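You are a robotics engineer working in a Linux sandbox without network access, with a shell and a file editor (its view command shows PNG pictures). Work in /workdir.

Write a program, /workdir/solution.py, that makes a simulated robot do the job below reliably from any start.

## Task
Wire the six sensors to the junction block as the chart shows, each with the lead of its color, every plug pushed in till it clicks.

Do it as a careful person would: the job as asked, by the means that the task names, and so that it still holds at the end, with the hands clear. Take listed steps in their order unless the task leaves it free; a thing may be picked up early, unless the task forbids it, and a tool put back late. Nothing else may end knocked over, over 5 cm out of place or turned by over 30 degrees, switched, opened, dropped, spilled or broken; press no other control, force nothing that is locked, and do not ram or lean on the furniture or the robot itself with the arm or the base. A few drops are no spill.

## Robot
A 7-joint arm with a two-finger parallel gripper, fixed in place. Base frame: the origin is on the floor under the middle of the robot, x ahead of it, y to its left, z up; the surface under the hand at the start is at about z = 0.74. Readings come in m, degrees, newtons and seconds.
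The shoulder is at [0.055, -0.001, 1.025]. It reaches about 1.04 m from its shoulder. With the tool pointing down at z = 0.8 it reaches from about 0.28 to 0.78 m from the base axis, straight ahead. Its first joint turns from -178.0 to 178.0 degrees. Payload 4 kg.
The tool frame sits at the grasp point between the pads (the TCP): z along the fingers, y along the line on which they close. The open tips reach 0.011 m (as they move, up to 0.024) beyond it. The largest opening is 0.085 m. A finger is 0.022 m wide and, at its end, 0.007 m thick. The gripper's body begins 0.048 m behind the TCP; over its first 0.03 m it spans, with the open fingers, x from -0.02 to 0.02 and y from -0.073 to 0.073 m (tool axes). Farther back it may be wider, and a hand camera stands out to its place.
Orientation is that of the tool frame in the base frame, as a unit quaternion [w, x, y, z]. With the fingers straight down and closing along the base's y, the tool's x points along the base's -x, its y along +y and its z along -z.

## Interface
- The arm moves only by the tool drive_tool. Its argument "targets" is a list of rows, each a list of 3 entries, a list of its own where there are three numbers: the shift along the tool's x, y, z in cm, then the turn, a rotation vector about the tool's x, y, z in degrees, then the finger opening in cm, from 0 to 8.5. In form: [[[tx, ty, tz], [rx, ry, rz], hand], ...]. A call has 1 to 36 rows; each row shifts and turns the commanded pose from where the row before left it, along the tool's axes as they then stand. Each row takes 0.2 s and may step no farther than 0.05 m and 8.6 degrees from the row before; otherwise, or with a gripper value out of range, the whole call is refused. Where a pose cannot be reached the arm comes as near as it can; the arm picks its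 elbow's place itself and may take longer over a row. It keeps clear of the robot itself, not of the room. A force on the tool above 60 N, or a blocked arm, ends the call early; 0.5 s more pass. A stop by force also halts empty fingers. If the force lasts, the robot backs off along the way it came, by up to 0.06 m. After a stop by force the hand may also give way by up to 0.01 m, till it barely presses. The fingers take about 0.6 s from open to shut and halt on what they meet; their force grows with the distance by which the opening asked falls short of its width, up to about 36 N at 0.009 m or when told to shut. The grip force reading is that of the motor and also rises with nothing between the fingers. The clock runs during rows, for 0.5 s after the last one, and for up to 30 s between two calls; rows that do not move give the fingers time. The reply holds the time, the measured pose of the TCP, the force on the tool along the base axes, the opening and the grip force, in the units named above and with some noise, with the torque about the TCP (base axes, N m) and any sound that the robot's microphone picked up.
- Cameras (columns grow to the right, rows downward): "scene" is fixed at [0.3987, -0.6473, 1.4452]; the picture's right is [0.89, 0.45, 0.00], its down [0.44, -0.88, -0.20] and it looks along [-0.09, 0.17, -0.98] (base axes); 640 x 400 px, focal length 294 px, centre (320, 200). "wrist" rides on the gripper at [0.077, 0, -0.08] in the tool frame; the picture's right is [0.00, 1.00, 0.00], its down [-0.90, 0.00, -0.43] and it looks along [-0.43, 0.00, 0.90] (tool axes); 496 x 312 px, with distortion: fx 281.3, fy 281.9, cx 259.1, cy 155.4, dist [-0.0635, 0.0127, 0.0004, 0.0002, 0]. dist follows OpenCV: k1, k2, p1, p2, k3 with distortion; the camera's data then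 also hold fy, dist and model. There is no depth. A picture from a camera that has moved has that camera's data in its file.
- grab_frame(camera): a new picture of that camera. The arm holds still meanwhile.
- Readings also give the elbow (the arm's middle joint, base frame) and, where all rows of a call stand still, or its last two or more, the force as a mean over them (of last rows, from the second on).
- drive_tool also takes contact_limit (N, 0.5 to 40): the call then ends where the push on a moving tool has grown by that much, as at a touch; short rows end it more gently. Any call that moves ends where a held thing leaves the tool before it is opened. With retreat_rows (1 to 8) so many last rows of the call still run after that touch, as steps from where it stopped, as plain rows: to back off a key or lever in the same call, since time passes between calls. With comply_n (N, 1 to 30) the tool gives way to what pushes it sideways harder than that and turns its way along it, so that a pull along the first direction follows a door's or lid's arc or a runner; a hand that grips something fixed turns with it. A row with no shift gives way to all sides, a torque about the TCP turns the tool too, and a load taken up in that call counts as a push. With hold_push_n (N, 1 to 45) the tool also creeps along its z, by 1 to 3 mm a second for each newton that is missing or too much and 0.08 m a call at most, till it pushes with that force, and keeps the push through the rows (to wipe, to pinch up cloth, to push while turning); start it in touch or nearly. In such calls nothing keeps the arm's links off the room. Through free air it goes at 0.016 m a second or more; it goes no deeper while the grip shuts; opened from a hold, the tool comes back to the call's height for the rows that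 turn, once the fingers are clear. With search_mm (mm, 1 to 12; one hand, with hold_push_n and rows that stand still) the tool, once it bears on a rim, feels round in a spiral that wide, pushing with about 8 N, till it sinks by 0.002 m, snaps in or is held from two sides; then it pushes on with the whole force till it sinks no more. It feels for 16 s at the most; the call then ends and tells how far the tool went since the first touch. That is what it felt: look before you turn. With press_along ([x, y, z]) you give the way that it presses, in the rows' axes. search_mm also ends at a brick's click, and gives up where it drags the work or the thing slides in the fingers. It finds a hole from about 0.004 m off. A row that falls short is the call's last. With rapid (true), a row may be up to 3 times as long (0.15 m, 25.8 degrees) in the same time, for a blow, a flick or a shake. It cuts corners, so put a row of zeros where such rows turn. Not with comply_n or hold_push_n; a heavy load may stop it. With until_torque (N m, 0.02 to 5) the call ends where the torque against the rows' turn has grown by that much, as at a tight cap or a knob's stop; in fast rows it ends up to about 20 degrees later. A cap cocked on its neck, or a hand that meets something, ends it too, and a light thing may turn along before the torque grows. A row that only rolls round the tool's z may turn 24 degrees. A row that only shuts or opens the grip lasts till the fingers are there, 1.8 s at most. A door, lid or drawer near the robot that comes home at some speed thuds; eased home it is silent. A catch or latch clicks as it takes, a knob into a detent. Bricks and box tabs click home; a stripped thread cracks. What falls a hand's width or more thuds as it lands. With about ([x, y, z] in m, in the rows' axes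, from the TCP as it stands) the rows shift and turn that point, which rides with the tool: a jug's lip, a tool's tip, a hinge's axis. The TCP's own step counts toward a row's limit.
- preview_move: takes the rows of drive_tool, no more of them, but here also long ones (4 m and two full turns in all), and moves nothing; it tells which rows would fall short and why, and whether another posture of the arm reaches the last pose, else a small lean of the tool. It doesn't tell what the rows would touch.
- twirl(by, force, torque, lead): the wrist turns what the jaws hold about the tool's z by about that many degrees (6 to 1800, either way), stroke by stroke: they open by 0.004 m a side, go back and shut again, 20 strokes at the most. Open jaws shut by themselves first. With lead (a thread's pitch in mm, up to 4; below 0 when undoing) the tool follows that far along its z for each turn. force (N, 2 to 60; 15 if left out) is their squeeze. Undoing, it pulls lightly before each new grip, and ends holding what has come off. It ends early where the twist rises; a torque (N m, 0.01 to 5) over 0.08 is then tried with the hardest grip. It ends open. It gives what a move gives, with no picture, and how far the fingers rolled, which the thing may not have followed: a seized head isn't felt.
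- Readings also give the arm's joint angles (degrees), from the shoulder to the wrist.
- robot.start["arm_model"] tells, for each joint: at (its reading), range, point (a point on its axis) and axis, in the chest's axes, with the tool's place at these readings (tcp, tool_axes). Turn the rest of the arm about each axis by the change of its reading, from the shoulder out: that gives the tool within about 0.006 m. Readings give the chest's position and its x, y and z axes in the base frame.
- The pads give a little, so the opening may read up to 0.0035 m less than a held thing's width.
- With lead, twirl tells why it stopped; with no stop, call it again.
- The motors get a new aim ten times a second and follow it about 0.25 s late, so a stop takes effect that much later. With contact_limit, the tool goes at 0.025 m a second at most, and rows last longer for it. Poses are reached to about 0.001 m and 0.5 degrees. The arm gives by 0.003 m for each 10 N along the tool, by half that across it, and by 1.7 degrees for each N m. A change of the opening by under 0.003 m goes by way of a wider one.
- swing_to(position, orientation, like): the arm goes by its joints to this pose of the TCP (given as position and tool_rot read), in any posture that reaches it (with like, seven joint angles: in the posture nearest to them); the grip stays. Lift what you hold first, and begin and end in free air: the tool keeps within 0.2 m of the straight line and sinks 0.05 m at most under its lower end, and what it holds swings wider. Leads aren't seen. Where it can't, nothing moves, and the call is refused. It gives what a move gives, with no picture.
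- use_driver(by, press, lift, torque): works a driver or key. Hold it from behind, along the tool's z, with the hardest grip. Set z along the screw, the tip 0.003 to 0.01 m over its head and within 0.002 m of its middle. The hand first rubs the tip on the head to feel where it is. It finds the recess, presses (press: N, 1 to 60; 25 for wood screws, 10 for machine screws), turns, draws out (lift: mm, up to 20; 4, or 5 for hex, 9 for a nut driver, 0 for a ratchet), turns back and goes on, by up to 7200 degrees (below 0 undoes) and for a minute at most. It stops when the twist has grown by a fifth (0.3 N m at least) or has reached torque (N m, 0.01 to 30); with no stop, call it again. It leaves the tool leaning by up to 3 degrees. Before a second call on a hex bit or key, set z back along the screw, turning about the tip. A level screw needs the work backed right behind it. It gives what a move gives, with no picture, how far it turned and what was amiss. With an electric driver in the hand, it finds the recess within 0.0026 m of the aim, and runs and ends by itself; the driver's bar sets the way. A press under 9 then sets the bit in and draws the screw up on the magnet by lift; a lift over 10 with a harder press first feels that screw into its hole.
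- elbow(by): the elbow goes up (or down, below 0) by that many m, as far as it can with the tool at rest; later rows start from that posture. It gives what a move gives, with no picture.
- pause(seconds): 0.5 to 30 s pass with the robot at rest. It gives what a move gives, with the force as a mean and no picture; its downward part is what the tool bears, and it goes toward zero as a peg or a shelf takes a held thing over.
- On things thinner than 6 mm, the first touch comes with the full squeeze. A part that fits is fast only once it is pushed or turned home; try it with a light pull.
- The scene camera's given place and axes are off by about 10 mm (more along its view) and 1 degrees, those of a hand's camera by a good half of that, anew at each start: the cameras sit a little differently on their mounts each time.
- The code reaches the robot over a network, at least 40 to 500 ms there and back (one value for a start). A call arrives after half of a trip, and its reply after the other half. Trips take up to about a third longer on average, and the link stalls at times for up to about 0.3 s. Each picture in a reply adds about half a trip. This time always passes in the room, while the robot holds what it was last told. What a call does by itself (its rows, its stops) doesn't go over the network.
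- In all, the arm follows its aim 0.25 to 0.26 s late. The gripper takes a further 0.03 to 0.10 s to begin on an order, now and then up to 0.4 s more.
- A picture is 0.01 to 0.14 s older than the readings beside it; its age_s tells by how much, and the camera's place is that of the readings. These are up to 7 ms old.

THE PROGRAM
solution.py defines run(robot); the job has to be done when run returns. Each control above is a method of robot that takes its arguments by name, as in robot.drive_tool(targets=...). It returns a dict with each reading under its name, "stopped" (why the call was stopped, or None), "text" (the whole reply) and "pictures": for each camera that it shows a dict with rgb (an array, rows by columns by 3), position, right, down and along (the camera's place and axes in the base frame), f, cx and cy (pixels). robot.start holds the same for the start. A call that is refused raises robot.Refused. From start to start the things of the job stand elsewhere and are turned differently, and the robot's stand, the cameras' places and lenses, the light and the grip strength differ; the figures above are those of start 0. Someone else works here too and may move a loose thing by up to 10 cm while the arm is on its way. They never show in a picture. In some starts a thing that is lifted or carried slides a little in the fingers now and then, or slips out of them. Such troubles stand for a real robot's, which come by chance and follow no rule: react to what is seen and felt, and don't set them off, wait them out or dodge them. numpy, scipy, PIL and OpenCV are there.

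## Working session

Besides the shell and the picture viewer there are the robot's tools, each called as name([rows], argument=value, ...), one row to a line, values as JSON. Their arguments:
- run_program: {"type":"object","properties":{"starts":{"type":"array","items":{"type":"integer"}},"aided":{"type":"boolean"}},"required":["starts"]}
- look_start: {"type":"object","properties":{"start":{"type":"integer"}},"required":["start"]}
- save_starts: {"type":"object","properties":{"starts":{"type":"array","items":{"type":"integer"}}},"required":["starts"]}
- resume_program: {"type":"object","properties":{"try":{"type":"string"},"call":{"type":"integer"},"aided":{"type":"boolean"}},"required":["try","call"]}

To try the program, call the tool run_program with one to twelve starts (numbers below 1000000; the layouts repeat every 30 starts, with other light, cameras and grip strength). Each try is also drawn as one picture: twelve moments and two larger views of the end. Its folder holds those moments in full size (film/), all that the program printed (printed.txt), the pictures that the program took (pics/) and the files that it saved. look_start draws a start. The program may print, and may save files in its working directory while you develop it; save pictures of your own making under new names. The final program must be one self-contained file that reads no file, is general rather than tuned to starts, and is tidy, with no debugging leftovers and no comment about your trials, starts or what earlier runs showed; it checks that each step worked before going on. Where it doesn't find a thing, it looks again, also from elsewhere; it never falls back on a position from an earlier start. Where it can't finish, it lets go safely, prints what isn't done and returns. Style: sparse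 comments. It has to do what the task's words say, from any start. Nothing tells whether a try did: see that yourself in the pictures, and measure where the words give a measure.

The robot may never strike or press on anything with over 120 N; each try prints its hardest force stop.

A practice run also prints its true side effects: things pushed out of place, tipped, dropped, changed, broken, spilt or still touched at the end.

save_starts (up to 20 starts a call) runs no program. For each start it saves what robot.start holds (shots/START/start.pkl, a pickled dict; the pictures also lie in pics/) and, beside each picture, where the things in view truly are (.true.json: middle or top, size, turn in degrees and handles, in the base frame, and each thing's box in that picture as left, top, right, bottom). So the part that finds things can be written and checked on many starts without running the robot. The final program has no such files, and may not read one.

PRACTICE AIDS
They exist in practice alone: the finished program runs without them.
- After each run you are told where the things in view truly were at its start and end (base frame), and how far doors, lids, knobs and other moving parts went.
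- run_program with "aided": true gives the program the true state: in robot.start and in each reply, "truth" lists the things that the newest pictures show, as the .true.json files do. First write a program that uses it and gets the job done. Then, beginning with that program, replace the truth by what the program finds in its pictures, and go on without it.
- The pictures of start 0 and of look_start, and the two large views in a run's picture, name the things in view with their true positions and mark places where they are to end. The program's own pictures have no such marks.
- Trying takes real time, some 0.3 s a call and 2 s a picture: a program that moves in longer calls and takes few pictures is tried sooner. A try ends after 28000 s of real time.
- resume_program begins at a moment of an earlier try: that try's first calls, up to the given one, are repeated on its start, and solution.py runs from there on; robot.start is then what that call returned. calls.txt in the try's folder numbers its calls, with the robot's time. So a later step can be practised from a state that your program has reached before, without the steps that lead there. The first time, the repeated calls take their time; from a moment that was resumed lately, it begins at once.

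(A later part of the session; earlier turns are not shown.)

```bash
cd /workdir; cat dev/p8_job.py
```

```text
# --------------------------------------------------------------------- job

TRIES = 16         # for each lead
SPAN = 0.34        # how far apart a lead's plugs may be put
HANGING = 0.55     # the height at which a lead hangs free
OVER_RAIL = 0.05   # and how much more it needs to clear the rail
NUDGE = 0.003      # how far a finger's back may push a loose plug aside
HANDY = 0.15       # the farthest behind a plug from which the hand works along to it
FAR = 0.25         # and the farthest that a hold can be
SIDES = {SENSORS: -1, BLOCK: 1}
STATIONS = {-1: [(-0.4, 0.15), (-0.4, -0.05)], 0: [(0, -0.03)], 1: [(0.4, -0.05), (0.4, 0.15)]}
EVERYWHERE = [*STATIONS[-1], *STATIONS[0], *STATIONS[1]]


class Job(Hand):
    def __init__(self, robot):
        super().__init__(robot)
        self.wiring = {}
        self.failures = dict.fromkeys(COLOURS, 0)
        self.missed = {colour: [] for colour in COLOURS}   # places where a plug could not be taken
        self.landed = {colour: [] for colour in COLOURS}   # and where a free end was set down

    # ---- getting to know the bench

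    def find_rail(self):
        best = (0.0, None)
        for z, side in product((1.24, 1.3), (0, -40, 40, -75, 75)):
            if self.arm.swing(0.46 * heading(rad(side)) + z * UP, tool_axes(rad(side), rad(25))):
                best = max(best, rail_in(self.look([])), key=lambda found: found[0])
            if best[0] > 0.62:
                break
        if best[0] < 0.5:
            raise Trouble("the sensors and the block are not in sight")
        return best[1]

    def view_chart(self, attempt=0):
        """Finds where the chart stands, and gives its lines if they can be read."""
        bench = self.bench
        u, distance = ((0, 0.45), (0.08, 0.38), (-0.08, 0.38), (0, 0.55))[attempt % 4]
        view = self.look_at(bench.place(u, 0.2, 0.13), distance, bench.yaw, (60, 50, 70), [])
        chart = view and chart_in(view, bench.origin, bench.yaw)
        if chart:
            bench.chart = chart
            return read_chart(view, chart)
        return None

    def measure_rows(self, attempt):
        rows, views = list(self.bench.rows.values()), []
        for k, row in enumerate(rows):
            view = self.look_at(row.centre, 0.24 + 0.02 * attempt, row.yaw)
            if view:
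                views.append(view)
                yaws, lifts = row.yaw + rad(np.arange(-6, 7, 1.5)), np.linspace(-0.024, 0.024, 5)
                score, found = match_tops(view, [(row.kind, 0)], row.centre, yaws, lifts, (0.36, 0.2), 0.002)
                rows[k] = found[0] if score > 0.6 else row
        for k, side in ((1, 1), (0, 1), (0, -1), (1, -1)):
            point = rows[k].sockets.mean(0)
            views.append(self.look_at(point, 0.2 + 0.01 * attempt, bearing(point) + side * rad(152 - 8 * attempt), (-15, -5, -25)))
        return survey([view for view in views if view], rows)

    def prepare(self):
        self.rise(TABLE_Z + 0.42)
        for attempt in range(4):
            self.bench = None
            self.bench = Bench(self.find_rail(), None)
            self.view_chart(attempt)
            measured = self.measure_rows(attempt)
            self.rise(TABLE_Z + 0.42)
            if measured:
                break
        else:
            raise Trouble("the sockets could not be measured")
        self.bench, self.mount = Bench(measured[0], self.bench.chart), measured[1]
        for attempt in range(8):
            self.wiring = self.view_chart(attempt) or {}
            if self.wiring:
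                return
        raise Trouble("the chart could not be read")

    def unfinished(self):
        return [colour for colour in self.wiring if len(self.bench.ends_done(colour)) < 2]

    def scan(self, places, distance=0.42):
        views = [self.look_at(self.bench.place(u, v), distance) for u, v in places]
        self.bench.record([view for view in views if view], self.unfinished())

    def side_of(self, point):
        return 1 if self.bench.local(point)[0] > 0 else -1

    # ---- planning

    def socket(self, colour, kind):
        row = self.bench.rows[kind]
        return row.sockets[self.wiring[colour][kind == BLOCK]], row.inward

    def offset(self, colour, kind):
        """How far the lead's socket in this row is from the middle of the rail."""
        return abs(self.bench.local(self.socket(colour, kind)[0])[0])

    def row_costs(self, plug):
        """A lead's free end stays clear of the rail if its first socket is an outer one, on the side to which it curls."""
        twins = [other.centre - plug.centre for other in self.bench.loose
                 if other.colour == plug.colour and 0.015 < np.linalg.norm(other.centre - plug.centre) < 0.3]
        curl = -np.sign(twins[0] @ plug.aside) if twins else 0
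        return {kind: 70 * max(0.0, 0.15 - self.offset(plug.colour, kind)) + 1.75 * (1 - curl * side)
                + 1.0 * (side != self.side_of(plug.centre)) for kind, side in SIDES.items()}

    def row_for(self, plug):
        done = self.bench.ends_done(plug.colour)
        return min((kind for kind in SIDES if kind not in done), key=self.row_costs(plug).get)

    def anchor(self, colour):
        """Where the cable leaves the lead's seated plug, if it has one."""
        done = self.bench.ends_done(colour)
        return self.bench.seated[colour, done[0]].at([-0.03, 0, 0]) if done else None

    def before(self, held, kind, gap, height=0.0):
        """The tool pose with the held plug's tip this far before its socket."""
        socket, inward = self.socket(held.colour, kind)
        return tool_for(held, socket - (PLUG_TIP + gap) * inward + height * UP, inward)

    def fits(self, held, kind, margin=0.004):
        home, hover = self.before(held, kind, SEATED - PLUG_TIP), self.before(held, kind, 0.03, 0.07)
        return held.axis[0] > 0.7 and self.room([home], 0.024)[0] > margin and self.reaches(*home) and self.reaches(*hover)

    def plan(self, plug, styles=STYLES):
        """The cheapest grasp of a plug, or None; it gets more wary with each miss at that place."""
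        solids, others = self.obstacles(), [other.solid() for other in self.bench.loose if other is not plug]
        misses = sum(np.linalg.norm(plug.centre - place) < 0.015 for place in self.missed[plug.colour])
        begun = bool(self.bench.ends_done(plug.colour))
        floor = TABLE_Z + (CABLE + 0.0005 if plug.crowded and misses else 0.0015)
        best = None
        for style in styles if misses < 3 - begun else ():
            if best and style[0] >= best.cost:
                break
            grasp = Grasp(plug, style, floor)
            room, spare = (self.room(grasp.sweep(), grasp.opening, things).min() - 0.002 * misses for things in (solids, others))
            if (room > 0.001 and spare > -NUDGE and grasp.depth < 0.027
                    and self.reaches(grasp.p, grasp.R) and self.reaches(grasp.above, grasp.R)):
                grasp.direct = self.fits(in_hand(plug, grasp.p, grasp.R), self.row_for(plug))
                grasp.cost += 200 * max(0.0, 0.006 - min(room, spare)) + 800 * max(0.0, 0.001 - spare)
                grasp.cost += 4 * (not grasp.direct) + 3 * (not self.in_sight(grasp)) + 2 * misses
                if (grasp.direct or not begun) and (not best or grasp.cost < best.cost):
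                    best = grasp
        return best

    def landing(self, colour, kind):
        """Where the free end can best come down while the other goes to this row, and how cramped it is there."""
        bench, side, first = self.bench, SIDES[kind], self.offset(colour, kind)
        clutter = bench.clutter(colour)
        options = []
        for u, v in product(np.arange(0.38, max(0.495 - 0.02 * self.failures[colour], 0.455), 0.01), np.arange(-0.06, 0.041, 0.01)):
            rest = min(u, first + 0.28)
            trail = [(u, v + 0.03), (u, v), (rest, v - 0.01), (0.8 * rest + 0.2 * first, v - 0.08)]
            cramped = bench.read(clutter, np.array([bench.place(side * a, b) for a, b in trail])).mean()
            tried = sum(max(0.0, 0.06 - np.linalg.norm(bench.place(side * u, v) - spot)) for spot in self.landed[colour])
            options.append((cramped + 0.25 * np.hypot(u - 0.41, v + 0.02) + 0.4 * (u - rest) + tried, side * u, v))
        cost, u, v = min(options)
        return bench.place(u, v), cost

    def urgency(self, colour):
        """Leads go first that lie where the wiring will run, or that could be pushed off the table."""
        u, v = self.bench.extent(colour).T
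        return 4 * ramp(np.sum((abs(u) < 0.3) & (v < 0.06)), 50, 300) + 8 * self.bench.peril(colour)

    def due(self):
        """The leads to work on now: a half-wired one, one about to fall, or those whose plugs would not pin another lead."""
        colours = [colour for colour in self.unfinished() if self.failures[colour] < TRIES]
        extents = {colour: self.bench.extent(colour).T for colour in colours}

        def pins(colour, other):
            u, v = extents[other]
            return any(np.sum((v < 0) & (side * u > 0) & (side * u < self.offset(colour, kind) + 0.02)) > 25 for kind, side in SIDES.items())

        return ([colour for colour in colours if self.bench.ends_done(colour)]
                or [colour for colour in colours if self.failures[colour] < 4 and self.bench.astray(colour)]
                or [colour for colour in colours if not any(pins(colour, other) for other in colours if other != colour)] or colours)

    def choose(self, colours):
        """The grasp that promises least trouble, or None."""
        options = []
        for colour in colours:
            covered = self.bench.covered_by(colour, [other for other in self.unfinished() if other != colour])
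            for plug in self.bench.loose:
                grasp = plug.colour == colour and self.plan(plug)
                if grasp:
                    cost = 0.4 * grasp.cost + 0.8 * plug.crowded + 4 * plug.covered + 9 * min(covered, 1.5) + 1.5 * self.failures[colour]
                    if not self.bench.ends_done(colour):
                        kind = self.row_for(plug)
                        cost += 0.4 * self.row_costs(plug)[kind] + 25 * self.landing(colour, kind)[1] - self.urgency(colour)
                    options.append((cost, grasp))
        return min(options, key=lambda option: option[0])[1] if options else None

    # ---- moving leads

    def hang(self, foot, lean):
        """Lifts the held lead till it hangs free above a place, or beside it if the lead catches."""
        arm, bench = self.arm, self.bench
        (u, v, _), by_plug = bench.local(foot), self.holds()
        self.carry([(arm.position + 0.05 * UP, arm.axes)])
        for du, dv in ((0, 0), (0, -0.08), (0.08, -0.04), (-0.08, -0.04)):
            top = bench.place(u + du, v + dv, HANGING + OVER_RAIL * (abs(u + du) < 0.34))
            with suppress(Trouble):
                return self.carry([(bench.place(u + du, v + dv, 0.24), arm.axes), (top, tool_axes(bearing(top), lean / 2 + rad(35)))])
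            if arm.width < 0.001 or self.holds() != by_plug:
                break
        raise Trouble("the lead caught or slipped")

    def lay(self, kind, lean):
        """Sets the hanging lead's free end on the table and draws the rest toward the robot; gives that place."""
        bench, side = self.bench, SIDES[kind]
        spot, _ = self.landing(self.held.colour, kind)
        self.landed[self.held.colour].append(spot)
        (u, v, _), (here, _, _) = bench.local(np.array([spot, self.arm.position])) * [side, 1, 1]

        def pose(u, v, height, yaw=25, tilt=lean / 2 + rad(30)):
            return bench.place(side * u, v, height), tool_axes(bench.yaw + side * rad(yaw), tilt)

        if here < 0.34:
            self.carry([pose(max(here, -0.36), 0, HANGING + OVER_RAIL)], guarded=False)
            self.carry([pose(way, 0, HANGING + OVER_RAIL) for way in (0, 0.37) if way > here], guarded=False)
        self.carry([pose(u, v + 0.035, HANGING)], guarded=False)
        self.carry([pose(u, v + 0.035, 0.48), pose(u - 0.085, v - 0.07, 0.32),
                    pose(self.offset(self.held.colour, kind) + 0.02, -0.11, 0.18, 12, lean)], guarded=False)
        return spot

    def cross_over(self, anchor):
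        """Brings the held end of a half-wired lead above its other end."""
        arm, bench = self.arm, self.bench
        u, v, _ = bench.local(arm.position)
        R = tool_axes(bench.yaw, np.arcsin(np.clip(arm.axes[2, 0], 0, 0.6)))
        first = bench.local(anchor)[0]
        self.carry([(arm.position + 0.06 * UP, arm.axes),
                    (bench.place(0.75 * u + 0.25 * first, -0.1 if v < 0.03 else 0.6 * v, 0.18), arm.axes),
                    (bench.place(first, -0.1, 0.22), R)])

    def lanes(self):
        """The held plug as it would lie at the start of each lane, the best first."""
        colour, anchor = self.held.colour, self.anchor(self.held.colour)
        starts, ways, cost = self.bench.lanes(colour)
        behind, beyond = (np.linalg.norm((starts + s * ways)[:, :2], axis=1) for s in (-LANE, LANE))
        cost += 0.1 * np.linalg.norm((starts - self.arm.position)[:, :2], axis=1)
        cost += np.maximum(0.48 - behind, 0) + 1.5 * np.maximum(beyond - 0.77, 0) + 3 * np.maximum(LANE - beyond + behind, 0)
        if anchor is not None:
            cost += 10 * (np.linalg.norm(starts - anchor, axis=1) > SPAN)
        return [Plug(colour, starts[k] + (PLUG_HALF - 0.0015) * UP, ways[k]) for k in np.argsort(cost)[:600:2]]

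    def lower(self, plug, ahead=0.0):
        """Sets down what is held at this plug's place, the rest of the lead behind it and so much cable straight ahead.
        Tells whether there was a way."""
        arm, height = self.arm, 0.14 if self.holds() else HANGING + 0.02
        p, R = tool_for(self.held, plug.centre + 0.0025 * UP, plug.axis)
        top, q = p + height * (UP - 0.3 * plug.axis), self.kinematics.solve(p, R)
        stops = [(arm.position + max(0.0, top[2] - arm.position[2]) * UP, arm.axes),
                 (top, R if self.holds() else tool_axes(bearing(top), rad(35))),
                 (p + max(ahead + 0.02, 0.1) * UP + 0.9 * (ahead - 0.04) * plug.axis, R), (p + 0.008 * UP, R)]
        if (not self.free(p, R) or abs(q[5]) < rad(15) or not self.reaches(p + 0.1 * UP, R)
                or self.room(route(stops), arm.width).min() < 0.01):
            return False
        self.carry(stops[:2])
        self.carry(stops[2:], guarded=False)
        arm.shift(p - arm.position, step=0.004, contact_limit=4)
        return True

    def enter_lane(self, ahead):
        """Sets down what is held in a clear lane; gives the grasp to be had there."""
        if not self.holds():
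            self.hang(self.arm.position, 0.0)
        for plug in self.lanes():
            end = self.plan(plug.moved(along=LANE), [style for style in STYLES if style[2:] == (0, ASTRIDE)])
            if end and end.direct:
                grasp = Grasp(plug.moved(along=-0.1 * (ahead > HANDY)), end.style, TABLE_Z + 0.0007)
                if not self.holds():
                    self.held = in_hand(grasp.plug, grasp.p, grasp.R)
                if self.lower(grasp.plug, min(ahead, FAR)):
                    return grasp
        raise Trouble("no place to lay the lead")

    def take_anew(self, colour, ahead=0.0):
        """Trades a poor hold on a plug, or one on the cable so far behind it, for a square one; gives that grasp.
        A lead that is held far from its plugs is only laid out for another look."""
        self.missed[colour] = []
        self.bench.forget(colour)
        for _ in range(4):
            grasp = self.enter_lane(ahead)
            if ahead > HANDY:
                break
            grasp, ahead = self.work_along(grasp)
            if grasp:
                return grasp
            ahead = FAR if ahead is None else ahead
        raise Trouble("no plug came into the fingers")

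    def necks(self, colour):
        """Grips right behind one of two plugs that touch, with a finger between their cables."""
        for plug, twin in permutations(self.bench.plugs(colour), 2):
            if np.linalg.norm(twin.centre - plug.centre) < 0.03 and plug.axis @ twin.axis > 0.8:
                line = Plug(colour, plug.centre, plug.axis + twin.axis)
                ahead, gap = np.array([line.axis, line.aside]) @ (twin.centre - plug.centre)
                if ahead > -0.008:
                    yield line.at([-0.037, np.sign(gap) * min(0.0, abs(gap) / 2 - 0.0107), -PLUG_HALF]), line.axis, PINCH, 0.037

    def stretches(self, colour, strands):
        """Grips where so many strands of a lead's cable lie by themselves, those close behind a plug first."""
        bench = self.bench
        points, ways = bench.course(colour)
        cost = abs(ways - 0.055) + bench.read(bench.clutter(colour), points) + 0.1 * abs(abs(bench.local(points)[:, 0]) - 0.43)
        cost += np.random.default_rng(self.failures[colour]).uniform(0, 0.02, len(points))
        cost += 5 * np.maximum(np.linalg.norm(points[:, :2], axis=1) - 0.88, 0)
        for k in np.argsort(cost)[::9]:
            around = np.linalg.norm(points - points[k], axis=1) < 0.012
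            middle = points[around].mean(0)
            offsets = (points[around] - middle)[:, :2]
            spread, axes = np.linalg.eigh(np.cov(offsets.T, bias=True))
            along = heading(bearing(axes[:, 1] * np.copysign(1, -ways[around] @ offsets @ axes[:, 1])))
            for opening in (ASTRIDE, PINCH) if spread[0] < (0.0025 * strands) ** 2 and spread[1] > 0.0058 ** 2 else ():
                steps = product((-0.011, 0, 0.011), np.outer((-1, 1), np.linspace(0.004 + 0.004 * strands, opening * 0.6 + 0.008, 6)).ravel())
                if bench.read(bench.layers["table"], middle + np.array(list(steps)) @ [along, np.cross(UP, along)]).min() > 0.3:
                    yield middle, along, opening, ways[k]

    def hold_for(self, colour):
        """Tool pose and opening to grip a loose lead by its cable, and how far ahead a plug is then."""
        for holds in (chain(self.necks(colour), self.stretches(colour, 1)), self.stretches(colour, 2)):
            untried = [hold for hold in holds if all(np.linalg.norm((hold[0] - place)[:2]) > 0.008 for place in self.missed[colour])]
            for way, (middle, along, opening, ahead), tilt in product((1, -1), untried, rad(np.array([0, 15, 30, 40]))):
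                R = tool_axes(bearing(way * along), tilt * np.sign(way * along @ middle))
                p = middle + (0.001 + 0.011 * np.sin(tilt)) * UP - FINGER_TIP * R[:, 2]
                if all(self.room([(at, R)], opening)[0] > 0.004 and self.reaches(at, R) for at in (p, p - 0.07 * R[:, 2])):
                    return p, R, opening, ahead if way > 0 else FAR
        raise Trouble("the lead offers no hold")

    def take_by_cable(self, colour):
        """Grips a loose lead by its cable and works along to a plug; gives the grasp of that."""
        arm, bench = self.arm, self.bench
        for _ in range(2):
            place = self.hold_for(colour)[0]
            head = min(bench.heads(colour), key=lambda head: np.linalg.norm(head - place), default=place)
            self.scan([bench.local((place + head) / 2 if np.linalg.norm(head - place) < 0.15 else place)[:2]], 0.24)
            p, R, arm.opening, ahead = self.hold_for(colour)
            if np.linalg.norm(p - place) < 0.04:
                break
        hold = Plug(colour, [*(p + FINGER_TIP * R[:, 2])[:2], TABLE_Z + PLUG_HALF], R[:, 0] * [1, 1, 0])
        self.missed[colour].append(hold.centre)
        self.close_on(p, R, (0.001, 0.012))
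        self.held = in_hand(hold, arm.position, arm.axes)
        return self.take_anew(colour, ahead)

    # ---- picking up

    def pick_up(self, grasp):
        """Looks at the plug again and takes it; gives the grasp used."""
        colour, place = grasp.plug.colour, grasp.plug.centre
        if self.bench.chart.solid().distance(grasp.p) < 0.12:
            self.view_chart()
        try:
            for _ in range(3):
                expected, plug = grasp.plug, self.sight(grasp)
                grasp = self.plan(plug, [grasp.style]) or self.plan(plug)
                if not grasp:
                    break
                if np.linalg.norm(plug.centre - expected.centre) < 0.02:
                    self.take(grasp)
                    return grasp
            self.missed[colour] += [place] * 2 * (grasp is None)
            raise Trouble("the plug is hemmed in")
        except Trouble:
            self.missed[colour].append(place)
            raise

    # ---- plugging in

    def line_up(self, kind):
        """Brings the held plug before its socket, looking till it is found where it is thought to be."""
        for _ in range(3):
            tip = self.held.at([PLUG_TIP, 0, 0])
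            self.carry([self.before(self.held, kind, 0.025, 0.02)])
            self.refit_held()
            if not self.fits(self.held, kind, -0.002):
                raise Trouble("the plug has turned in the fingers")
            if np.linalg.norm(self.held.at([PLUG_TIP, 0, 0]) - tip) < 0.003:
                break
        self.carry([self.before(self.held, kind, 0.012)])
        self.arm.settle(*self.before(self.held, kind, 0.004))

    def push_home(self, kind):
        arm = self.arm
        inward = self.bench.rows[kind].inward
        home, _ = self.before(self.held, kind, SEATED - PLUG_TIP)
        along = (arm.axes.T @ inward).tolist()
        arm.sounds.clear()
        arm.drive([], rest=3, hold_push_n=24, search_mm=6, press_along=along)
        if not arm.clicked() and (home - arm.position) @ inward < 0.008:
            arm.drive([], rest=8, hold_push_n=30, press_along=along)
        arm.drive([], rest=2)

    def stays(self, kind):
        """Whether the held plug holds in its socket against a light pull."""
        arm, inward, pushed = self.arm, self.bench.rows[kind].inward, self.arm.position
        if self.holds():
            arm.shift(-0.01 * inward, step=0.0007, contact_limit=5 + max(0.0, -arm.force @ inward))
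        return self.holds() and (pushed - arm.position) @ inward < 0.003

    def seat(self, kind, regripped=False):
        """Pushes the held plug in and lets go if it stays; one that stays without a click is pushed once more."""
        colour = self.held.colour
        socket, inward = self.socket(colour, kind)
        self.push_home(kind)
        if not self.stays(kind):
            self.arm.shift(-0.025 * inward, step=0.003, contact_limit=20)
            return False
        self.bench.seated[colour, kind] = Plug(colour, socket - SEATED * inward, inward)
        self.release()
        return self.arm.clicked() or regripped or self.reseat(colour, kind)

    def take_seated(self, colour, kind):
        plug = self.bench.seated[colour, kind]
        try:
            self.take(Grasp(plug.moved(along=-0.001), STYLES[0], TABLE_Z))
        except Empty:
            del self.bench.seated[colour, kind]
            raise
        del self.bench.seated[colour, kind]
        self.held = self.held.moved(along=0.001)

    def reseat(self, colour, kind):
        """Takes a fresh, square hold of a plug in its socket and pushes again."""
        self.take_seated(colour, kind)
        return self.seat(kind, regripped=True)

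    def plug_in(self, kind):
        self.carry([self.before(self.held, kind, 0.05, 0.13), self.before(self.held, kind, 0.03, 0.07)])
        for _ in range(3):
            self.line_up(kind)
            if self.seat(kind):
                return
        raise Trouble("the plug did not go in")

    def wire(self, grasp):
        """Seats the plug that was just taken."""
        bench, colour = self.bench, grasp.plug.colour
        self.back_off(grasp.plug)
        if not grasp.direct:
            grasp = self.take_anew(colour)
        side, kind, anchor = self.side_of(grasp.plug.centre), self.row_for(grasp.plug), self.anchor(colour)
        bench.forget(colour)
        places = STATIONS[side]
        if anchor is None:
            self.hang(grasp.plug.at([-0.06, 0, 0]), grasp.tilt)
            places = (SIDES[kind] != side) * places + [bench.local(self.lay(kind, grasp.tilt))[:2]]
        else:
            self.cross_over(anchor)
        self.plug_in(kind)
        self.scan(places)

    def start_over(self, colour):
        """Pulls a half-wired lead out again and lays its free end anew, every other time by way of the other row."""
        bench, kind = self.bench, self.bench.ends_done(colour)[0]
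        self.take_seated(colour, kind)
        self.arm.shift(-0.03 * bench.rows[kind].inward, step=0.002, contact_limit=20)
        bench.forget(colour)
        self.missed[colour] = []
        try:
            self.hang(bench.place(SIDES[kind] * 0.3, -0.14), 0.0)
            if len(self.landed[colour]) % 2 == 0:
                kind = BLOCK if kind == SENSORS else SENSORS
            spot = self.lay(kind, 0.0)
        finally:
            if self.holds():
                self.plug_in(kind)
        self.scan([bench.local(spot)[:2]])

    def let_go(self):
        """Leaves whatever is held on the table and lifts the hand."""
        arm = self.arm
        if self.holds():
            with suppress(Trouble):
                if any(self.lower(plug) for plug in self.lanes()):
                    self.release()
        if arm.opening == 0:
            if arm.width > 0.001:
                if arm.position[2] > TABLE_Z + 0.3 and not (self.held and self.bench.ends_done(self.held.colour)):
                    arm.move(self.bench.place(0.43 * self.side_of(arm.position), 0.05, 0.3), step=0.01, contact_limit=15)
                arm.shift((TABLE_Z + 0.03 - arm.position[2]) * UP, step=0.005, contact_limit=15)
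            self.release()
        self.rise(TABLE_Z + 0.2)

    def search(self, colour):
        """Looks again, closer and wherever the lead shows, till a plug of it can be grasped."""
        bench, done = self.bench, self.bench.ends_done(colour)
        if done:
            side = SIDES[done[0]]
            for places, distance in (([(side * 0.36, -0.02)], 0.3), (STATIONS[side], 0.42), ([(side * 0.22, -0.08)], 0.26),
                                     ([(side * 0.08, -0.07)], 0.3)):
                self.scan(places, distance)
                grasp = self.choose([colour])
                if grasp:
                    break
            return grasp
        if not bench.astray(colour):
            self.scan(EVERYWHERE)
        for head in bench.heads(colour)[:2]:
            if not self.choose([colour]):
                self.scan([bench.local(head)[:2]], 0.3)
        shown = bench.extent(colour)
        for place in (*product((-0.5, -0.3, -0.1, 0.1, 0.3, 0.5), (-0.1, 0.1)), *product((-0.5, -0.3, 0.3, 0.5), (0.3,))):
            if not bench.heads(colour) and (not len(shown) or np.linalg.norm(shown - place, axis=1).min() < 0.12):
                self.scan([place], 0.3)
        self.failures[colour] += TRIES // 3 * (not len(bench.extent(colour)))
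        return self.choose([colour])

    def advance(self):
        """Does the next step; tells whether any was left."""
        colours = self.due()
        if not colours:
            return False
        grasp = self.choose(colours)
        colour = grasp.plug.colour if grasp else min(colours, key=self.failures.get)
        try:
            grasp = grasp or self.search(colour)
            self.failures[colour] += not (grasp and grasp.direct)
            if grasp:
                self.wire(self.pick_up(grasp))
            elif self.bench.ends_done(colour):
                self.start_over(colour)
            else:
                self.wire(self.take_by_cable(colour))
        except Trouble:
            self.failures[colour] += 1
            self.let_go()
            self.scan(STATIONS[self.side_of(self.arm.position)])
            if self.bench.ends_done(colour) or not self.bench.heads(colour):
                self.scan(EVERYWHERE)
        return True

    # ---- checking

    def doubtful(self):
        """The seated plugs that don't look it from either of two views."""
        bench, doubts = self.bench, []
        for kind, row in bench.rows.items():
            plugs = {key: plug for key, plug in bench.seated.items() if key[1] == kind}
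            for distance, skew in ((0.22, 0), (0.27, 0.5)):
                view = plugs and self.look_at(row.sockets.mean(0) - SEATED * row.inward, distance, row.yaw + skew, solids=bench.fixtures())
                for key, plug in list(plugs.items()) if view else []:
                    seen = fit_plug(plug, [view], dict(along=0.002, aside=0.001, yaw=0.03))
                    if seen.body > 0.55 and np.linalg.norm(seen.centre - plug.centre) < 0.002:
                        del plugs[key]
            doubts += plugs
        return doubts

    def work(self):
        self.prepare()
        for _ in range(3):
            self.scan(EVERYWHERE)
            while self.advance():
                pass
            for colour, kind in self.doubtful():
                try:
                    self.reseat(colour, kind) or self.plug_in(kind)
                except Trouble:
                    self.let_go()
            if all(self.failures[colour] >= TRIES for colour in self.unfinished()):
                break


def run(robot):
    job = Job(robot)
    try:
        job.work()
    except (Trouble, robot.Refused) as trouble:
        print("Stopped:", trouble)
    job.let_go()
    job.rise()
    left = job.unfinished() if job.wiring else COLOURS
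    print("Not wired: the " + ", ".join(left) + " lead" if left else "All six sensors are wired.")
```

```bash
cd /workdir; for s in 240 247 253 251 254 243; do echo "== $s"; cat runs/048_start$s/printed.txt | cut -c1-220 | head -40; done
```

```text
== 240
Not wired: the yellow, green, orange, blue, red, white lead
cpu 36 views 28  406.9  ['102:drag orange', '172:lower', '241:lower', '241:take_anew:no plug came into the fingers', '254:drag green', '327:lower', '395:lower', '395:take_anew:no plug came into the fingers']
== 247
Not wired: the yellow, green, orange, blue, red, white lead
cpu 36 views 27  379.7  ['114:drag yellow', '185:lower', '192:OK yellow c[2.3, 0.4, 20.8] pitch11.8 yaw0.3', '202:drag white', '296:lower', '367:lower', '367:take_anew:no plug came into the fingers']
== 253
Not wired: the yellow, green, orange, blue, red, white lead
cpu 39 views 27  346.6  ['113:drag yellow', '179:lower', '183:OK yellow c[1.9, 0.1, 23.3] pitch11.4 yaw-0.1', '194:drag orange', '265:lower', '335:lower', '335:take_anew:no plug came into the fingers']
== 251
Not wired: the yellow, green, orange, blue, red, white lead
cpu 40 views 27  327.1  ['125:drag red', '200:lower', '213:OK red c[2.0, -0.0, 19.1] pitch0.3 yaw0.0', '225:drag orange', '310:lower', '314:work_along:the lead got away']
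== 254
Not wired: the yellow, green, orange, blue, red, white lead
cpu 39 views 29  335.2  ['121:drag white', '187:lower', '196:OK white c[2.2, 0.6, 22.2] pitch9.2 yaw0.5', '209:drag yellow', '283:lower', '301:refit_held:the plug does not sit well in the fingers', '323:lower']
== 243
Not wired: the yellow, green, orange, blue, red, white lead
cpu 44 views 32  370.2  ['110:drag white', '174:lower', '182:OK white c[5.2, 0.5, 21.5] pitch10.1 yaw0.0', '191:drag blue', '257:lower', '267:OK blue c[-1.6, -0.2, 18.1] pitch-0.1 yaw-0.1', '276:drag orange', '358:lower'
```

```bash
cd /workdir; cat dev/p7_hand.py; cat dev/p6_bench.py
```

```text
# -------------------------------------------------------------------- hand

ASTRIDE = 0.026     # opening on the way to a plug
PINCH = 0.014       # and to a cable with little room
HELD_AT = 0.0185    # a plug's axis beyond the TCP
CABLE = 0.006
HOP = 0.046         # along a cable; too short to pass over a plug
ALOFT = TABLE_Z + 0.33
STYLES = sorted((abs(tilt) / 30 + (tilt < 0) / 2 + abs(roll) / 9 + (opening < ASTRIDE) / 2, rad(tilt), rad(roll), opening)
                for tilt, roll, opening in product(range(-30, 41, 10), (0, -9, 9, -16, 16), (ASTRIDE, 0.021)))


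class Grasp:
    """The open hand astride a plug, its tips no lower than floor."""

    def __init__(self, plug, style, floor):
        self.plug, self.style = plug, style
        self.cost, self.tilt, roll, self.opening = style
        self.R = R = np.column_stack([plug.axis, -plug.aside, -plug.above]) @ turn([roll, 0, 0]) @ turn([0, self.tilt, 0])
        self.up = unit(UP - R[2, 1] * R[:, 1])
        p = plug.centre - HELD_AT * R[:, 2]
        lowest = min((p + finger(self.opening, side)[0] @ R.T)[:, 2].min() for side in (-1, 1))
        self.p = p + self.up * max(0.0, floor - lowest) / self.up[2]
        self.above = self.p - 0.09 * R[:, 2]
        self.depth = (plug.centre - self.p) @ R[:, 2]
        self.direct = False

    def sweep(self):
        ways = [-s * self.R[:, 2] for s in (0, 0.015, 0.03, 0.05, 0.09)] + [s * self.up for s in (0.02, 0.05, 0.1)]
        return [(self.p + way, self.R) for way in ways]


def in_hand(plug, p, R):
    """The plug in the tool's axes once the pads have squared it up."""
    return Plug(plug.colour, (plug.centre - p) @ R * [1, 0, 1], plug.axis @ R * [1, 0, 1], -UP)


def tool_for(held, centre, axis):
    """The tool pose that puts the held plug there, level."""
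    goal = Plug(held.colour, centre, axis)
    R = np.column_stack([goal.axis, goal.aside, goal.above]) @ np.array([held.axis, held.aside, held.above])
    return centre - R @ held.centre, R


class Hand:
    """Moves about the bench, looks, and takes and lays down plugs."""

    def __init__(self, robot):
        self.robot, self.arm = robot, Arm(robot)
        self.kinematics = self.arm.kinematics
        self.mount = np.zeros(6)
        self.bench = None
        self.held = None

    def obstacles(self):
        return self.bench.solids() if self.bench else []

    def room(self, poses, opening, solids=None):
        """For each pose, how far the hand is from the solids."""
        middles, radii = hand_balls(opening)
        points = np.array([p + middles @ R.T for p, R in poses])
        gaps = [(solid.distance(points) - radii).min(1) for solid in (self.obstacles() if solids is None else solids)]
        return np.min(gaps + [np.ones(len(poses))], 0)

    def reaches(self, p, R):
        q = self.kinematics.solve(p, R)
        return q is not None and all(solid.distance(self.kinematics.forearm(q)).min() > 0.065 for solid in self.obstacles())

    def free(self, p, R, margin=0.015):
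        return self.room([(p, R)], self.arm.opening)[0] > margin and self.reaches(p, R)

    def in_sight(self, grasp):
        """Whether the camera sees the plug from above the grasp."""
        line = np.linspace(grasp.plug.at([0.022, 0, PLUG_HALF]), grasp.above + grasp.R @ CAMERA_IN_TOOL, 30)
        return all(solid.distance(line).min() > 0.004 for solid in self.obstacles())

    def way_to(self, p, R):
        """Poses that lead to a pose, over whatever stands between."""
        near, opening = self.kinematics.near, max(self.arm.opening, self.arm.width)
        ends = [(self.arm.position, self.arm.axes), (p, R)]
        needed = min(0.03, *self.room(ends, opening)) - 0.003
        lowest = TABLE_Z + (0.18 if np.linalg.norm((p - ends[0][0])[:2]) > 0.13 else 0.09)
        for level in np.arange(lowest, TABLE_Z + 0.46, 0.06):
            raised = [near(q + (level - q[2]) * UP, axes) for q, axes in ends if q[2] < level]
            poses = route([ends[0], *raised, ends[1]])
            if self.room(poses, opening).min() >= needed:
                return [near(*pose) for pose in poses[:-1]] + [(p, R)]
        raise Trouble("no free way")

    def swing_over(self, p, R):
        """Goes by the joints, which also sets the elbow right, if that way is free."""
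        q = self.kinematics.solve(p, R)
        if q is None:
            return False
        poses = [self.kinematics.forward(between)[:2] for between in np.linspace(self.arm.joints, q, 16)]
        return self.room(poses, 0.085).min() > 0.03 and min(at[2] for at, _ in poses) > TABLE_Z + 0.2 and self.arm.swing(p, R)

    def travel(self, p, R):
        arm, kinematics = self.arm, self.kinematics
        if not kinematics.stable(arm.joints) or not kinematics.stable(kinematics.solve(p, R)) and p[2] > ALOFT - 0.06:
            self.rise(ALOFT - 0.05)
            over = (p, R) if p[2] > ALOFT - 0.06 else kinematics.near(p + (ALOFT - 0.05 - p[2]) * UP, R)
            if self.swing_over(*over) and arm.miss(p, R)[0] < 0.005:
                return
        if not arm.follow(self.way_to(p, R)) or arm.miss(p, R)[0] > 0.01:
            raise Trouble("the arm did not get there")

    def rise(self, level=ALOFT):
        arm = self.arm
        if arm.position[2] < level - 0.01:
            poses = route([(arm.position, arm.axes), (arm.position + (level - arm.position[2]) * UP, arm.axes)])
            arm.follow([self.kinematics.near(*pose) for pose in poses])

    def carry(self, stops, guarded=True):
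        """Takes what is held through the stops; if guarded, slowly and halting at a pull."""
        arm, near = self.arm, self.kinematics.near
        poses = [near(*pose) for pose in route([(arm.position, arm.axes)] + [near(*stop) for stop in stops])]
        if not (arm.follow(poses, step=0.02, swivel=5.0, contact_limit=6) if guarded else arm.glide(poses, 0.014)):
            raise Trouble("the lead caught or slipped")

    def look(self, solids=None):
        self.arm.drive([], rest=1 if abs(self.arm.width - self.arm.opening) < 0.005 or self.held else 3)
        view = View(self.robot.grab_frame(camera="wrist")["pictures"]["wrist"], self.arm, self.mount)
        view.sort_colours(self.obstacles() if solids is None else solids)
        return view

    def look_at(self, point, distance, yaw=None, tilts=(25, 35, 15, 45, 55), solids=None):
        self.arm.opening = 0.085
        for farther, tilt in product((0, 0.08, 0.16), tilts):
            pose = pose_to_see(point, bearing(point) if yaw is None else yaw, rad(tilt), distance + farther)
            if self.free(*pose):
                try:
                    self.travel(*pose)
                    return self.look(solids)
                except Trouble:
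                    self.rise()
        return None

    def spot(self, expected, stand, R):
        """A view from a stand, the plug in it that is most like the expected one, and the others of its colour."""
        self.travel(stand, R)
        view = self.look()
        seen = plugs_in(view, expected.colour, expected.centre, 0.18, expected.centre[2])
        plug = min((plug for plug in seen if plug.axis @ expected.axis > 0.8), default=None,
                   key=lambda plug: np.linalg.norm((plug.centre - expected.centre) @ np.column_stack([expected.axis, 2 * expected.aside])))
        return view, plug, [other for other in seen if other is not plug]

    def sight(self, grasp):
        """The plug as two close views show it, the second from straight above the grasp."""
        expected, R = grasp.plug, grasp.R
        self.arm.opening = grasp.opening
        aside = unit(R[:, 1] * [1, 1, 0])
        shifts = [s * aside + h * UP for s, h in product((0.1, -0.1), (0.03, 0.08))] + [0.05 * UP - 0.07 * R[:, 0], 0.1 * UP]
        stand = next((grasp.above + shift for shift in shifts if self.free(grasp.above + shift, R)), grasp.above)
        before, first, _ = self.spot(expected, stand, R)
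        view, plug, others = self.spot(expected, grasp.above, R)
        self.bench.loose = [other for other in self.bench.loose if other is not expected]
        if plug is None:
            raise Trouble("the plug is not where it was")
        plug = first and locate(first, plug, [before, view]) or plug
        self.bench.note([plug.inspect(view)] + others)
        return plug

    def close_on(self, p, R, widths):
        """Comes down onto a pose and grips a thing of such a width."""
        arm, opening, back = self.arm, self.arm.opening, -R[:, 2]
        if arm.miss(p + 0.09 * back, R)[0] > 0.015:
            self.travel(p + 0.07 * back, R)
        arm.settle(p + 0.03 * back, R, 0.001)
        if arm.move(p, step=0.004, contact_limit=6):
            arm.settle(p, R, 0.0, tries=1)
        elif (arm.position - p) @ back < CABLE + 0.001:
            arm.shift(0.0015 * back)
        else:
            arm.shift(0.08 * back)
            raise Trouble("something is in the fingers' way")
        for _ in range(2):
            arm.grip(0.0)
            if widths[0] < arm.width < widths[1]:
                return
            too_wide = arm.width > widths[0]
            arm.grip(opening)
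            if not too_wide:
                break
            arm.shift(0.005 * back)   # above a cable that lies alongside
        arm.shift(0.08 * back)
        raise Trouble("the fingers caught too much") if too_wide else Empty("the fingers missed")

    def take(self, grasp):
        self.arm.opening = grasp.opening
        self.close_on(grasp.p, grasp.R, (0.012, 0.0175 if grasp.plug.crowded else 0.0225))   # it may stand on an edge
        self.held = in_hand(grasp.plug, self.arm.position, self.arm.axes)

    def plug_at_hand(self, here):
        """The plug that lies in the fingers, or else at the end of the cable just before them, or None."""
        arm = self.arm
        if arm.width > 0.012:
            self.refit_held((0, 0.008, -0.008, 0.016, 0.022))
            return self.held.carried(arm.position, arm.axes)
        view = self.look_at_held()
        plugs = [fit_plug(here.moved(along=along), [view], FLAT, dict(aside=0.004, yaw=0.1)) for along in (0.022, 0.03, 0.038, 0.046)]
        return max((plug for plug in plugs if plug.nose > 0.6 and (plug.body > 0.6 or plug.colour == "white")
                    and abs((plug.at([-0.03, 0, 0]) - here.centre) @ here.aside) < 0.005), key=lambda plug: plug.fit, default=None)

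    def work_along(self, grasp):
        """Goes hand over hand along a cable on the table till a plug sits squarely in the fingers.
        Gives that grasp or None, and how far ahead the plug was last seen."""
        arm, start = self.arm, grasp.plug
        here, aimed, lead = start, None, 0.004   # lead: how far the plug slides on while the fingers are open
        for hops in range(9):
            plug = self.plug_at_hand(here)
            if not plug and aimed is not None and 0.007 < arm.width < 0.009:   # they hold its nose
                plug = here.moved(along=-0.03)
            offset = (plug.centre - here.centre) @ here.axis if plug else None
            if plug and hops and abs(offset - 0.0015) < 0.005 + 0.0007 * hops:
                return grasp, offset
            if plug and aimed is not None:
                if offset < 0.02:
                    lead = np.clip(lead + 0.7 * offset, -0.015, 0.02)
                elif offset > aimed - 0.012:
                    arm.shift(0.008 * UP)   # over a second cable that a finger drags along
            goal, aimed = plug.moved(along=lead) if plug else here.moved(along=HOP), offset
            here = Plug(start.colour, [*goal.centre[:2], start.centre[2]], goal.axis * [1, 1, 0])
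            grasp = Grasp(here, grasp.style, TABLE_Z + 0.0007)
            if np.linalg.norm(here.centre - start.centre) > LANE + 0.05 * bool(plug) or not self.free(grasp.p, grasp.R, 0.003):
                break
            arm.regrip(grasp.p, grasp.R, 0.04 if arm.position[2] > grasp.p[2] + 0.005 else ASTRIDE)
            self.held = in_hand(here, arm.position, arm.axes)
            if not 0.001 < arm.width < 0.0225:
                raise Trouble("the lead got away")
        return None, aimed

    def back_off(self, plug):
        """Draws a plug that was just taken out from under whatever its tip lay at."""
        over_tip = plug.at([PLUG_TIP, 0, 0.025])
        solid = min(self.bench.fixtures(), key=lambda solid: solid.distance(over_tip))
        if solid.distance(over_tip) < 0.006:
            self.carry([(self.arm.position + 0.016 * solid.outward(over_tip) + 0.002 * UP, self.arm.axes)])

    def holds(self):
        return self.held is not None and self.arm.width > 0.011

    def release(self, opening=0.024):
        self.held = None
        self.arm.grip(opening)
        self.rise(self.arm.position[2] + 0.1)

    def look_at_held(self):
        colour, view = self.held.colour, self.look(self.bench.fixtures())
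        view.clear[colour] *= colour != "white"   # its body lies in the hand's shadow
        view.maps[colour] = ramp(view.maps[colour], 0.05, 0.4) * view.clear[colour]
        return view

    def refit_held(self, slides=(0, -0.008, 0.008)):
        """Looks at the plug in the fingers, in case it has slid."""
        arm, view = self.arm, self.look_at_held()
        expected = self.held.carried(arm.position, arm.axes)
        steps = dict(along=0.002, aside=0.001, above=0.001, yaw=0.03, pitch=0.08)
        leeway = dict(along=0.004, aside=0.001, above=0.001, yaw=0.02, pitch=0.05)
        for along in slides:
            plug = fit_plug(expected.moved(along=along), [view], steps, leeway)
            if plug.nose > 0.6:
                break
        if not self.holds() or plug.nose < 0.6:
            raise Trouble("the plug does not sit well in the fingers")
        local = plug.carried(-arm.position @ arm.axes, arm.axes.T)
        self.held = Plug(plug.colour, local.centre, local.axis, -UP)


# ------------------------------------------------------------------- bench

LANE = 0.16   # how far the hand works its way along a cable at a time


class Bench:
    """What is known of the workplace; u goes along the rail to the right, v inward from the sockets."""

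    CELL, SIZE = 0.00125, (1.6, 1.0)
    SIDE, FRONT = 0.6, -0.19   # the table's edges; colours beyond them are floor markings

    def __init__(self, rows, chart):
        self.rows, self.chart = {row.kind: row for row in rows}, chart
        self.origin = np.array([*np.mean([row.sockets for row in rows], (0, 1))[:2], TABLE_Z])
        self.along = unit((rows[1].centre - rows[0].centre) * [1, 1, 0])
        self.inward = np.cross(UP, self.along)
        self.yaw = bearing(self.inward)
        self.seated = {}   # (colour, row's kind): plug
        self.loose = []
        self.cells = grid(self.place(0, 0.1, 0.004), self.along, self.inward, self.SIZE, self.CELL)
        self.layers = {name: np.zeros(self.cells.shape[:2], np.float32) for name in (*COLOURS, "table")}
        self.trust = np.zeros(self.cells.shape[:2], np.float32)

    def place(self, u, v, height=0.0):
        return self.origin + u * self.along + v * self.inward + height * UP

    def local(self, points):
        return (points - self.origin) @ np.array([self.along, self.inward, UP]).T

    def fixtures(self):
        return [solid for row in self.rows.values() for solid in row.solids()] + ([self.chart.solid()] if self.chart else [])

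    def solids(self):
        return self.fixtures() + [plug.solid() for plug in self.seated.values()]

    def ends_done(self, colour):
        return [kind for kind in self.rows if (colour, kind) in self.seated]

    def record(self, views, colours):
        """Enters views from above in the map and in the list of loose plugs."""
        self.trust -= 1
        found = []
        for view in views:
            rays = self.cells - view.position
            trust = 1 - 0.9 * rays[..., 2] / np.linalg.norm(rays, axis=2)
            better = (trust > self.trust) & (view.sample(view.clear["table"], self.cells) > 0.99)
            self.trust[better] = trust[better]
            for name, layer in self.layers.items():
                layer[better] = view.sample(view.maps[name], self.cells)[better]
            below, size = view.on_level(view.centre, TABLE_Z), 2.2 * (view.position[2] - TABLE_Z)
            for plug in (plug for colour in colours for plug in plugs_in(view, colour, below, size)):
                u, v, _ = self.local(plug.centre)
                if abs(u) < self.SIDE + 0.1 * plug.plain() and self.FRONT < v < 0.55:
                    found.append((np.linalg.norm(plug.centre - view.position) + (plug.nose < 0.3), plug.inspect(view)))
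        for colour in COLOURS:
            self.layers[colour][:round((self.FRONT - 0.1 + self.SIZE[1] / 2) / self.CELL)] = 0
        self.loose = [plug for plug in self.loose if plug.colour in colours
                      and not any(view.shows(plug.at([(-0.025, 0, 0), (0.04, 0, 0)])) for view in views)]
        self.note([plug for _, plug in sorted(found, key=lambda item: item[0])])

    def note(self, plugs):
        """Adds loose plugs; of those in one place, the first counts."""
        known, self.loose = self.loose, []
        for plug in plugs + known:
            if all(np.linalg.norm(plug.centre - other.centre) > 0.012 for other in self.loose):
                self.loose.append(plug)

    def forget(self, colour):
        self.loose = [plug for plug in self.loose if plug.colour != colour]

    def read(self, image, points):
        cells = (self.local(points)[..., :2] - [0, 0.1] + np.array(self.SIZE) / 2) / self.CELL
        return ndimage.map_coordinates(image, [cells[..., 1], cells[..., 0]], order=1)

    def pieces(self, colour):
        """The cells of each stretch of a lead that shows on the table."""
        labels, count = ndimage.label(self.layers[colour] > 0.25, np.ones((3, 3)))
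        pieces = []
        for k, window in enumerate(ndimage.find_objects(labels), 1):
            cells = np.argwhere(labels[window] == k) + [window[0].start, window[1].start]
            if 30 < len(cells) < 5000 and self.layers[colour][tuple(cells.T)].max() > 0.75:
                ring = np.clip(cells[::4, None] + [(-8, 0), (8, 0), (0, -8), (0, 8)], 0, np.array(labels.shape) - 1)
                if self.layers["table"][ring[..., 0], ring[..., 1]].mean() > 0.2:
                    pieces.append(cells)
        return pieces

    def covered_by(self, colour, others):
        """How often other leads cross over this one."""
        above = ndimage.maximum_filter(sum((self.layers[other] for other in others), 0 * self.trust), 3)
        count = 0
        for a, b in combinations(self.pieces(colour), 2):
            gaps, nearest = cKDTree(a).query(b)
            line = np.linspace(a[nearest[gaps.argmin()]], b[gaps.argmin()], 9)[2:-2]
            count += gaps.min() * self.CELL < 0.035 and ndimage.map_coordinates(above, line.T, order=1).mean() > 0.3
        return count

    def extent(self, colour):
        """u and v of what shows of a lead."""
        return self.local(self.cells[tuple(np.vstack(self.pieces(colour) + [np.zeros((0, 2), int)]).T)])[:, :2]

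    def plugs(self, colour):
        """The loose plugs of a colour that were seen plainly."""
        return [plug for plug in self.loose if plug.colour == colour and plug.plain()]

    def heads(self, colour):
        """Where a loose lead's plugs are, also those that lie too close together to be told apart."""
        thick = ndimage.uniform_filter(self.layers[colour], 13) > 0.93
        lumps = [self.cells[tuple(cells[thick[tuple(cells.T)]].T)] for cells in self.pieces(colour)]
        return [plug.centre for plug in self.plugs(colour)] + [lump.mean(0) for lump in lumps if len(lump)]

    def course(self, colour):
        """The points that show of a lead, and how far each is from a plug along the cable."""
        places = self.extent(colour)
        straight = cKDTree(self.local(np.array([*self.heads(colour), self.place(0, 1)]))[:, :2]).query(places)[0]
        ways = straight + 0.12
        if np.any(straight < 0.008):
            tree = cKDTree(places)
            links = tree.sparse_distance_matrix(tree, 0.007, output_type="coo_matrix")
            ways = np.minimum(ways, 0.008 + dijkstra(links, indices=np.flatnonzero(straight < 0.008), min_only=True))
        return self.origin + places @ [self.along, self.inward], ways

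    def astray(self, colour):
        """Whether a lead has slid to the table's edge, where its plugs can't be made out."""
        u, v, _ = self.local(np.reshape(self.heads(colour), (-1, 3))).T
        return len(self.plugs(colour)) < 2 and np.any((abs(u) > self.SIDE - 0.06) | (v < self.FRONT + 0.03))

    def peril(self, colour):
        """From 0 to 1, how near a lead lies or points to a side of the table; once touched, it tends to slide plugs first."""
        ends = [plug.at([s, 0, 0]) for plug in self.plugs(colour) for s in (0.15, -0.22)] + self.heads(colour)
        return ramp(max((abs(self.local(end)[0]) for end in ends), default=0), self.SIDE - 0.17, self.SIDE)

    def clutter(self, colour):
        """A map of how near other leads and the table's edges are once this lead is lifted."""
        own = ndimage.maximum_filter(self.layers[colour], 7)
        others = [other for other in COLOURS if other != colour]
        bare = np.clip(self.layers["table"] + own + sum(self.layers[other] for other in others), 0, 1)
        leads = sum(ramp(self.layers[other], 0.3, 0.7) * float(1 + 2.5 * self.peril(other)) for other in others)
        return cv2.GaussianBlur(leads, (0, 0), 23) + 3 * cv2.GaussianBlur(ndimage.minimum_filter(1 - bare, 13), (0, 0), 28)

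    def lanes(self, colour):
        """Starts and headings of straight lanes on the table, and how little room each offers."""
        starts = grid(self.place(0, 0.02), self.along, self.inward, (1.08, 0.32), 0.02).reshape(-1, 3)
        ways = np.array([heading(self.yaw + rad(yaw)) for yaw in range(-90, 91, 15)])
        starts, ways = np.repeat(starts, len(ways), 0), np.tile(ways, (len(starts), 1))
        points = starts[:, None] + ways[:, None] * np.linspace(-0.16, LANE + 0.08, 11)[:, None]
        room = np.min([solid.distance(points + 0.03 * UP) for solid in self.solids()], 0)
        return starts, ways, (self.read(self.clutter(colour), points) + 4 * np.maximum(0.07 - room, 0)).mean(1)
```

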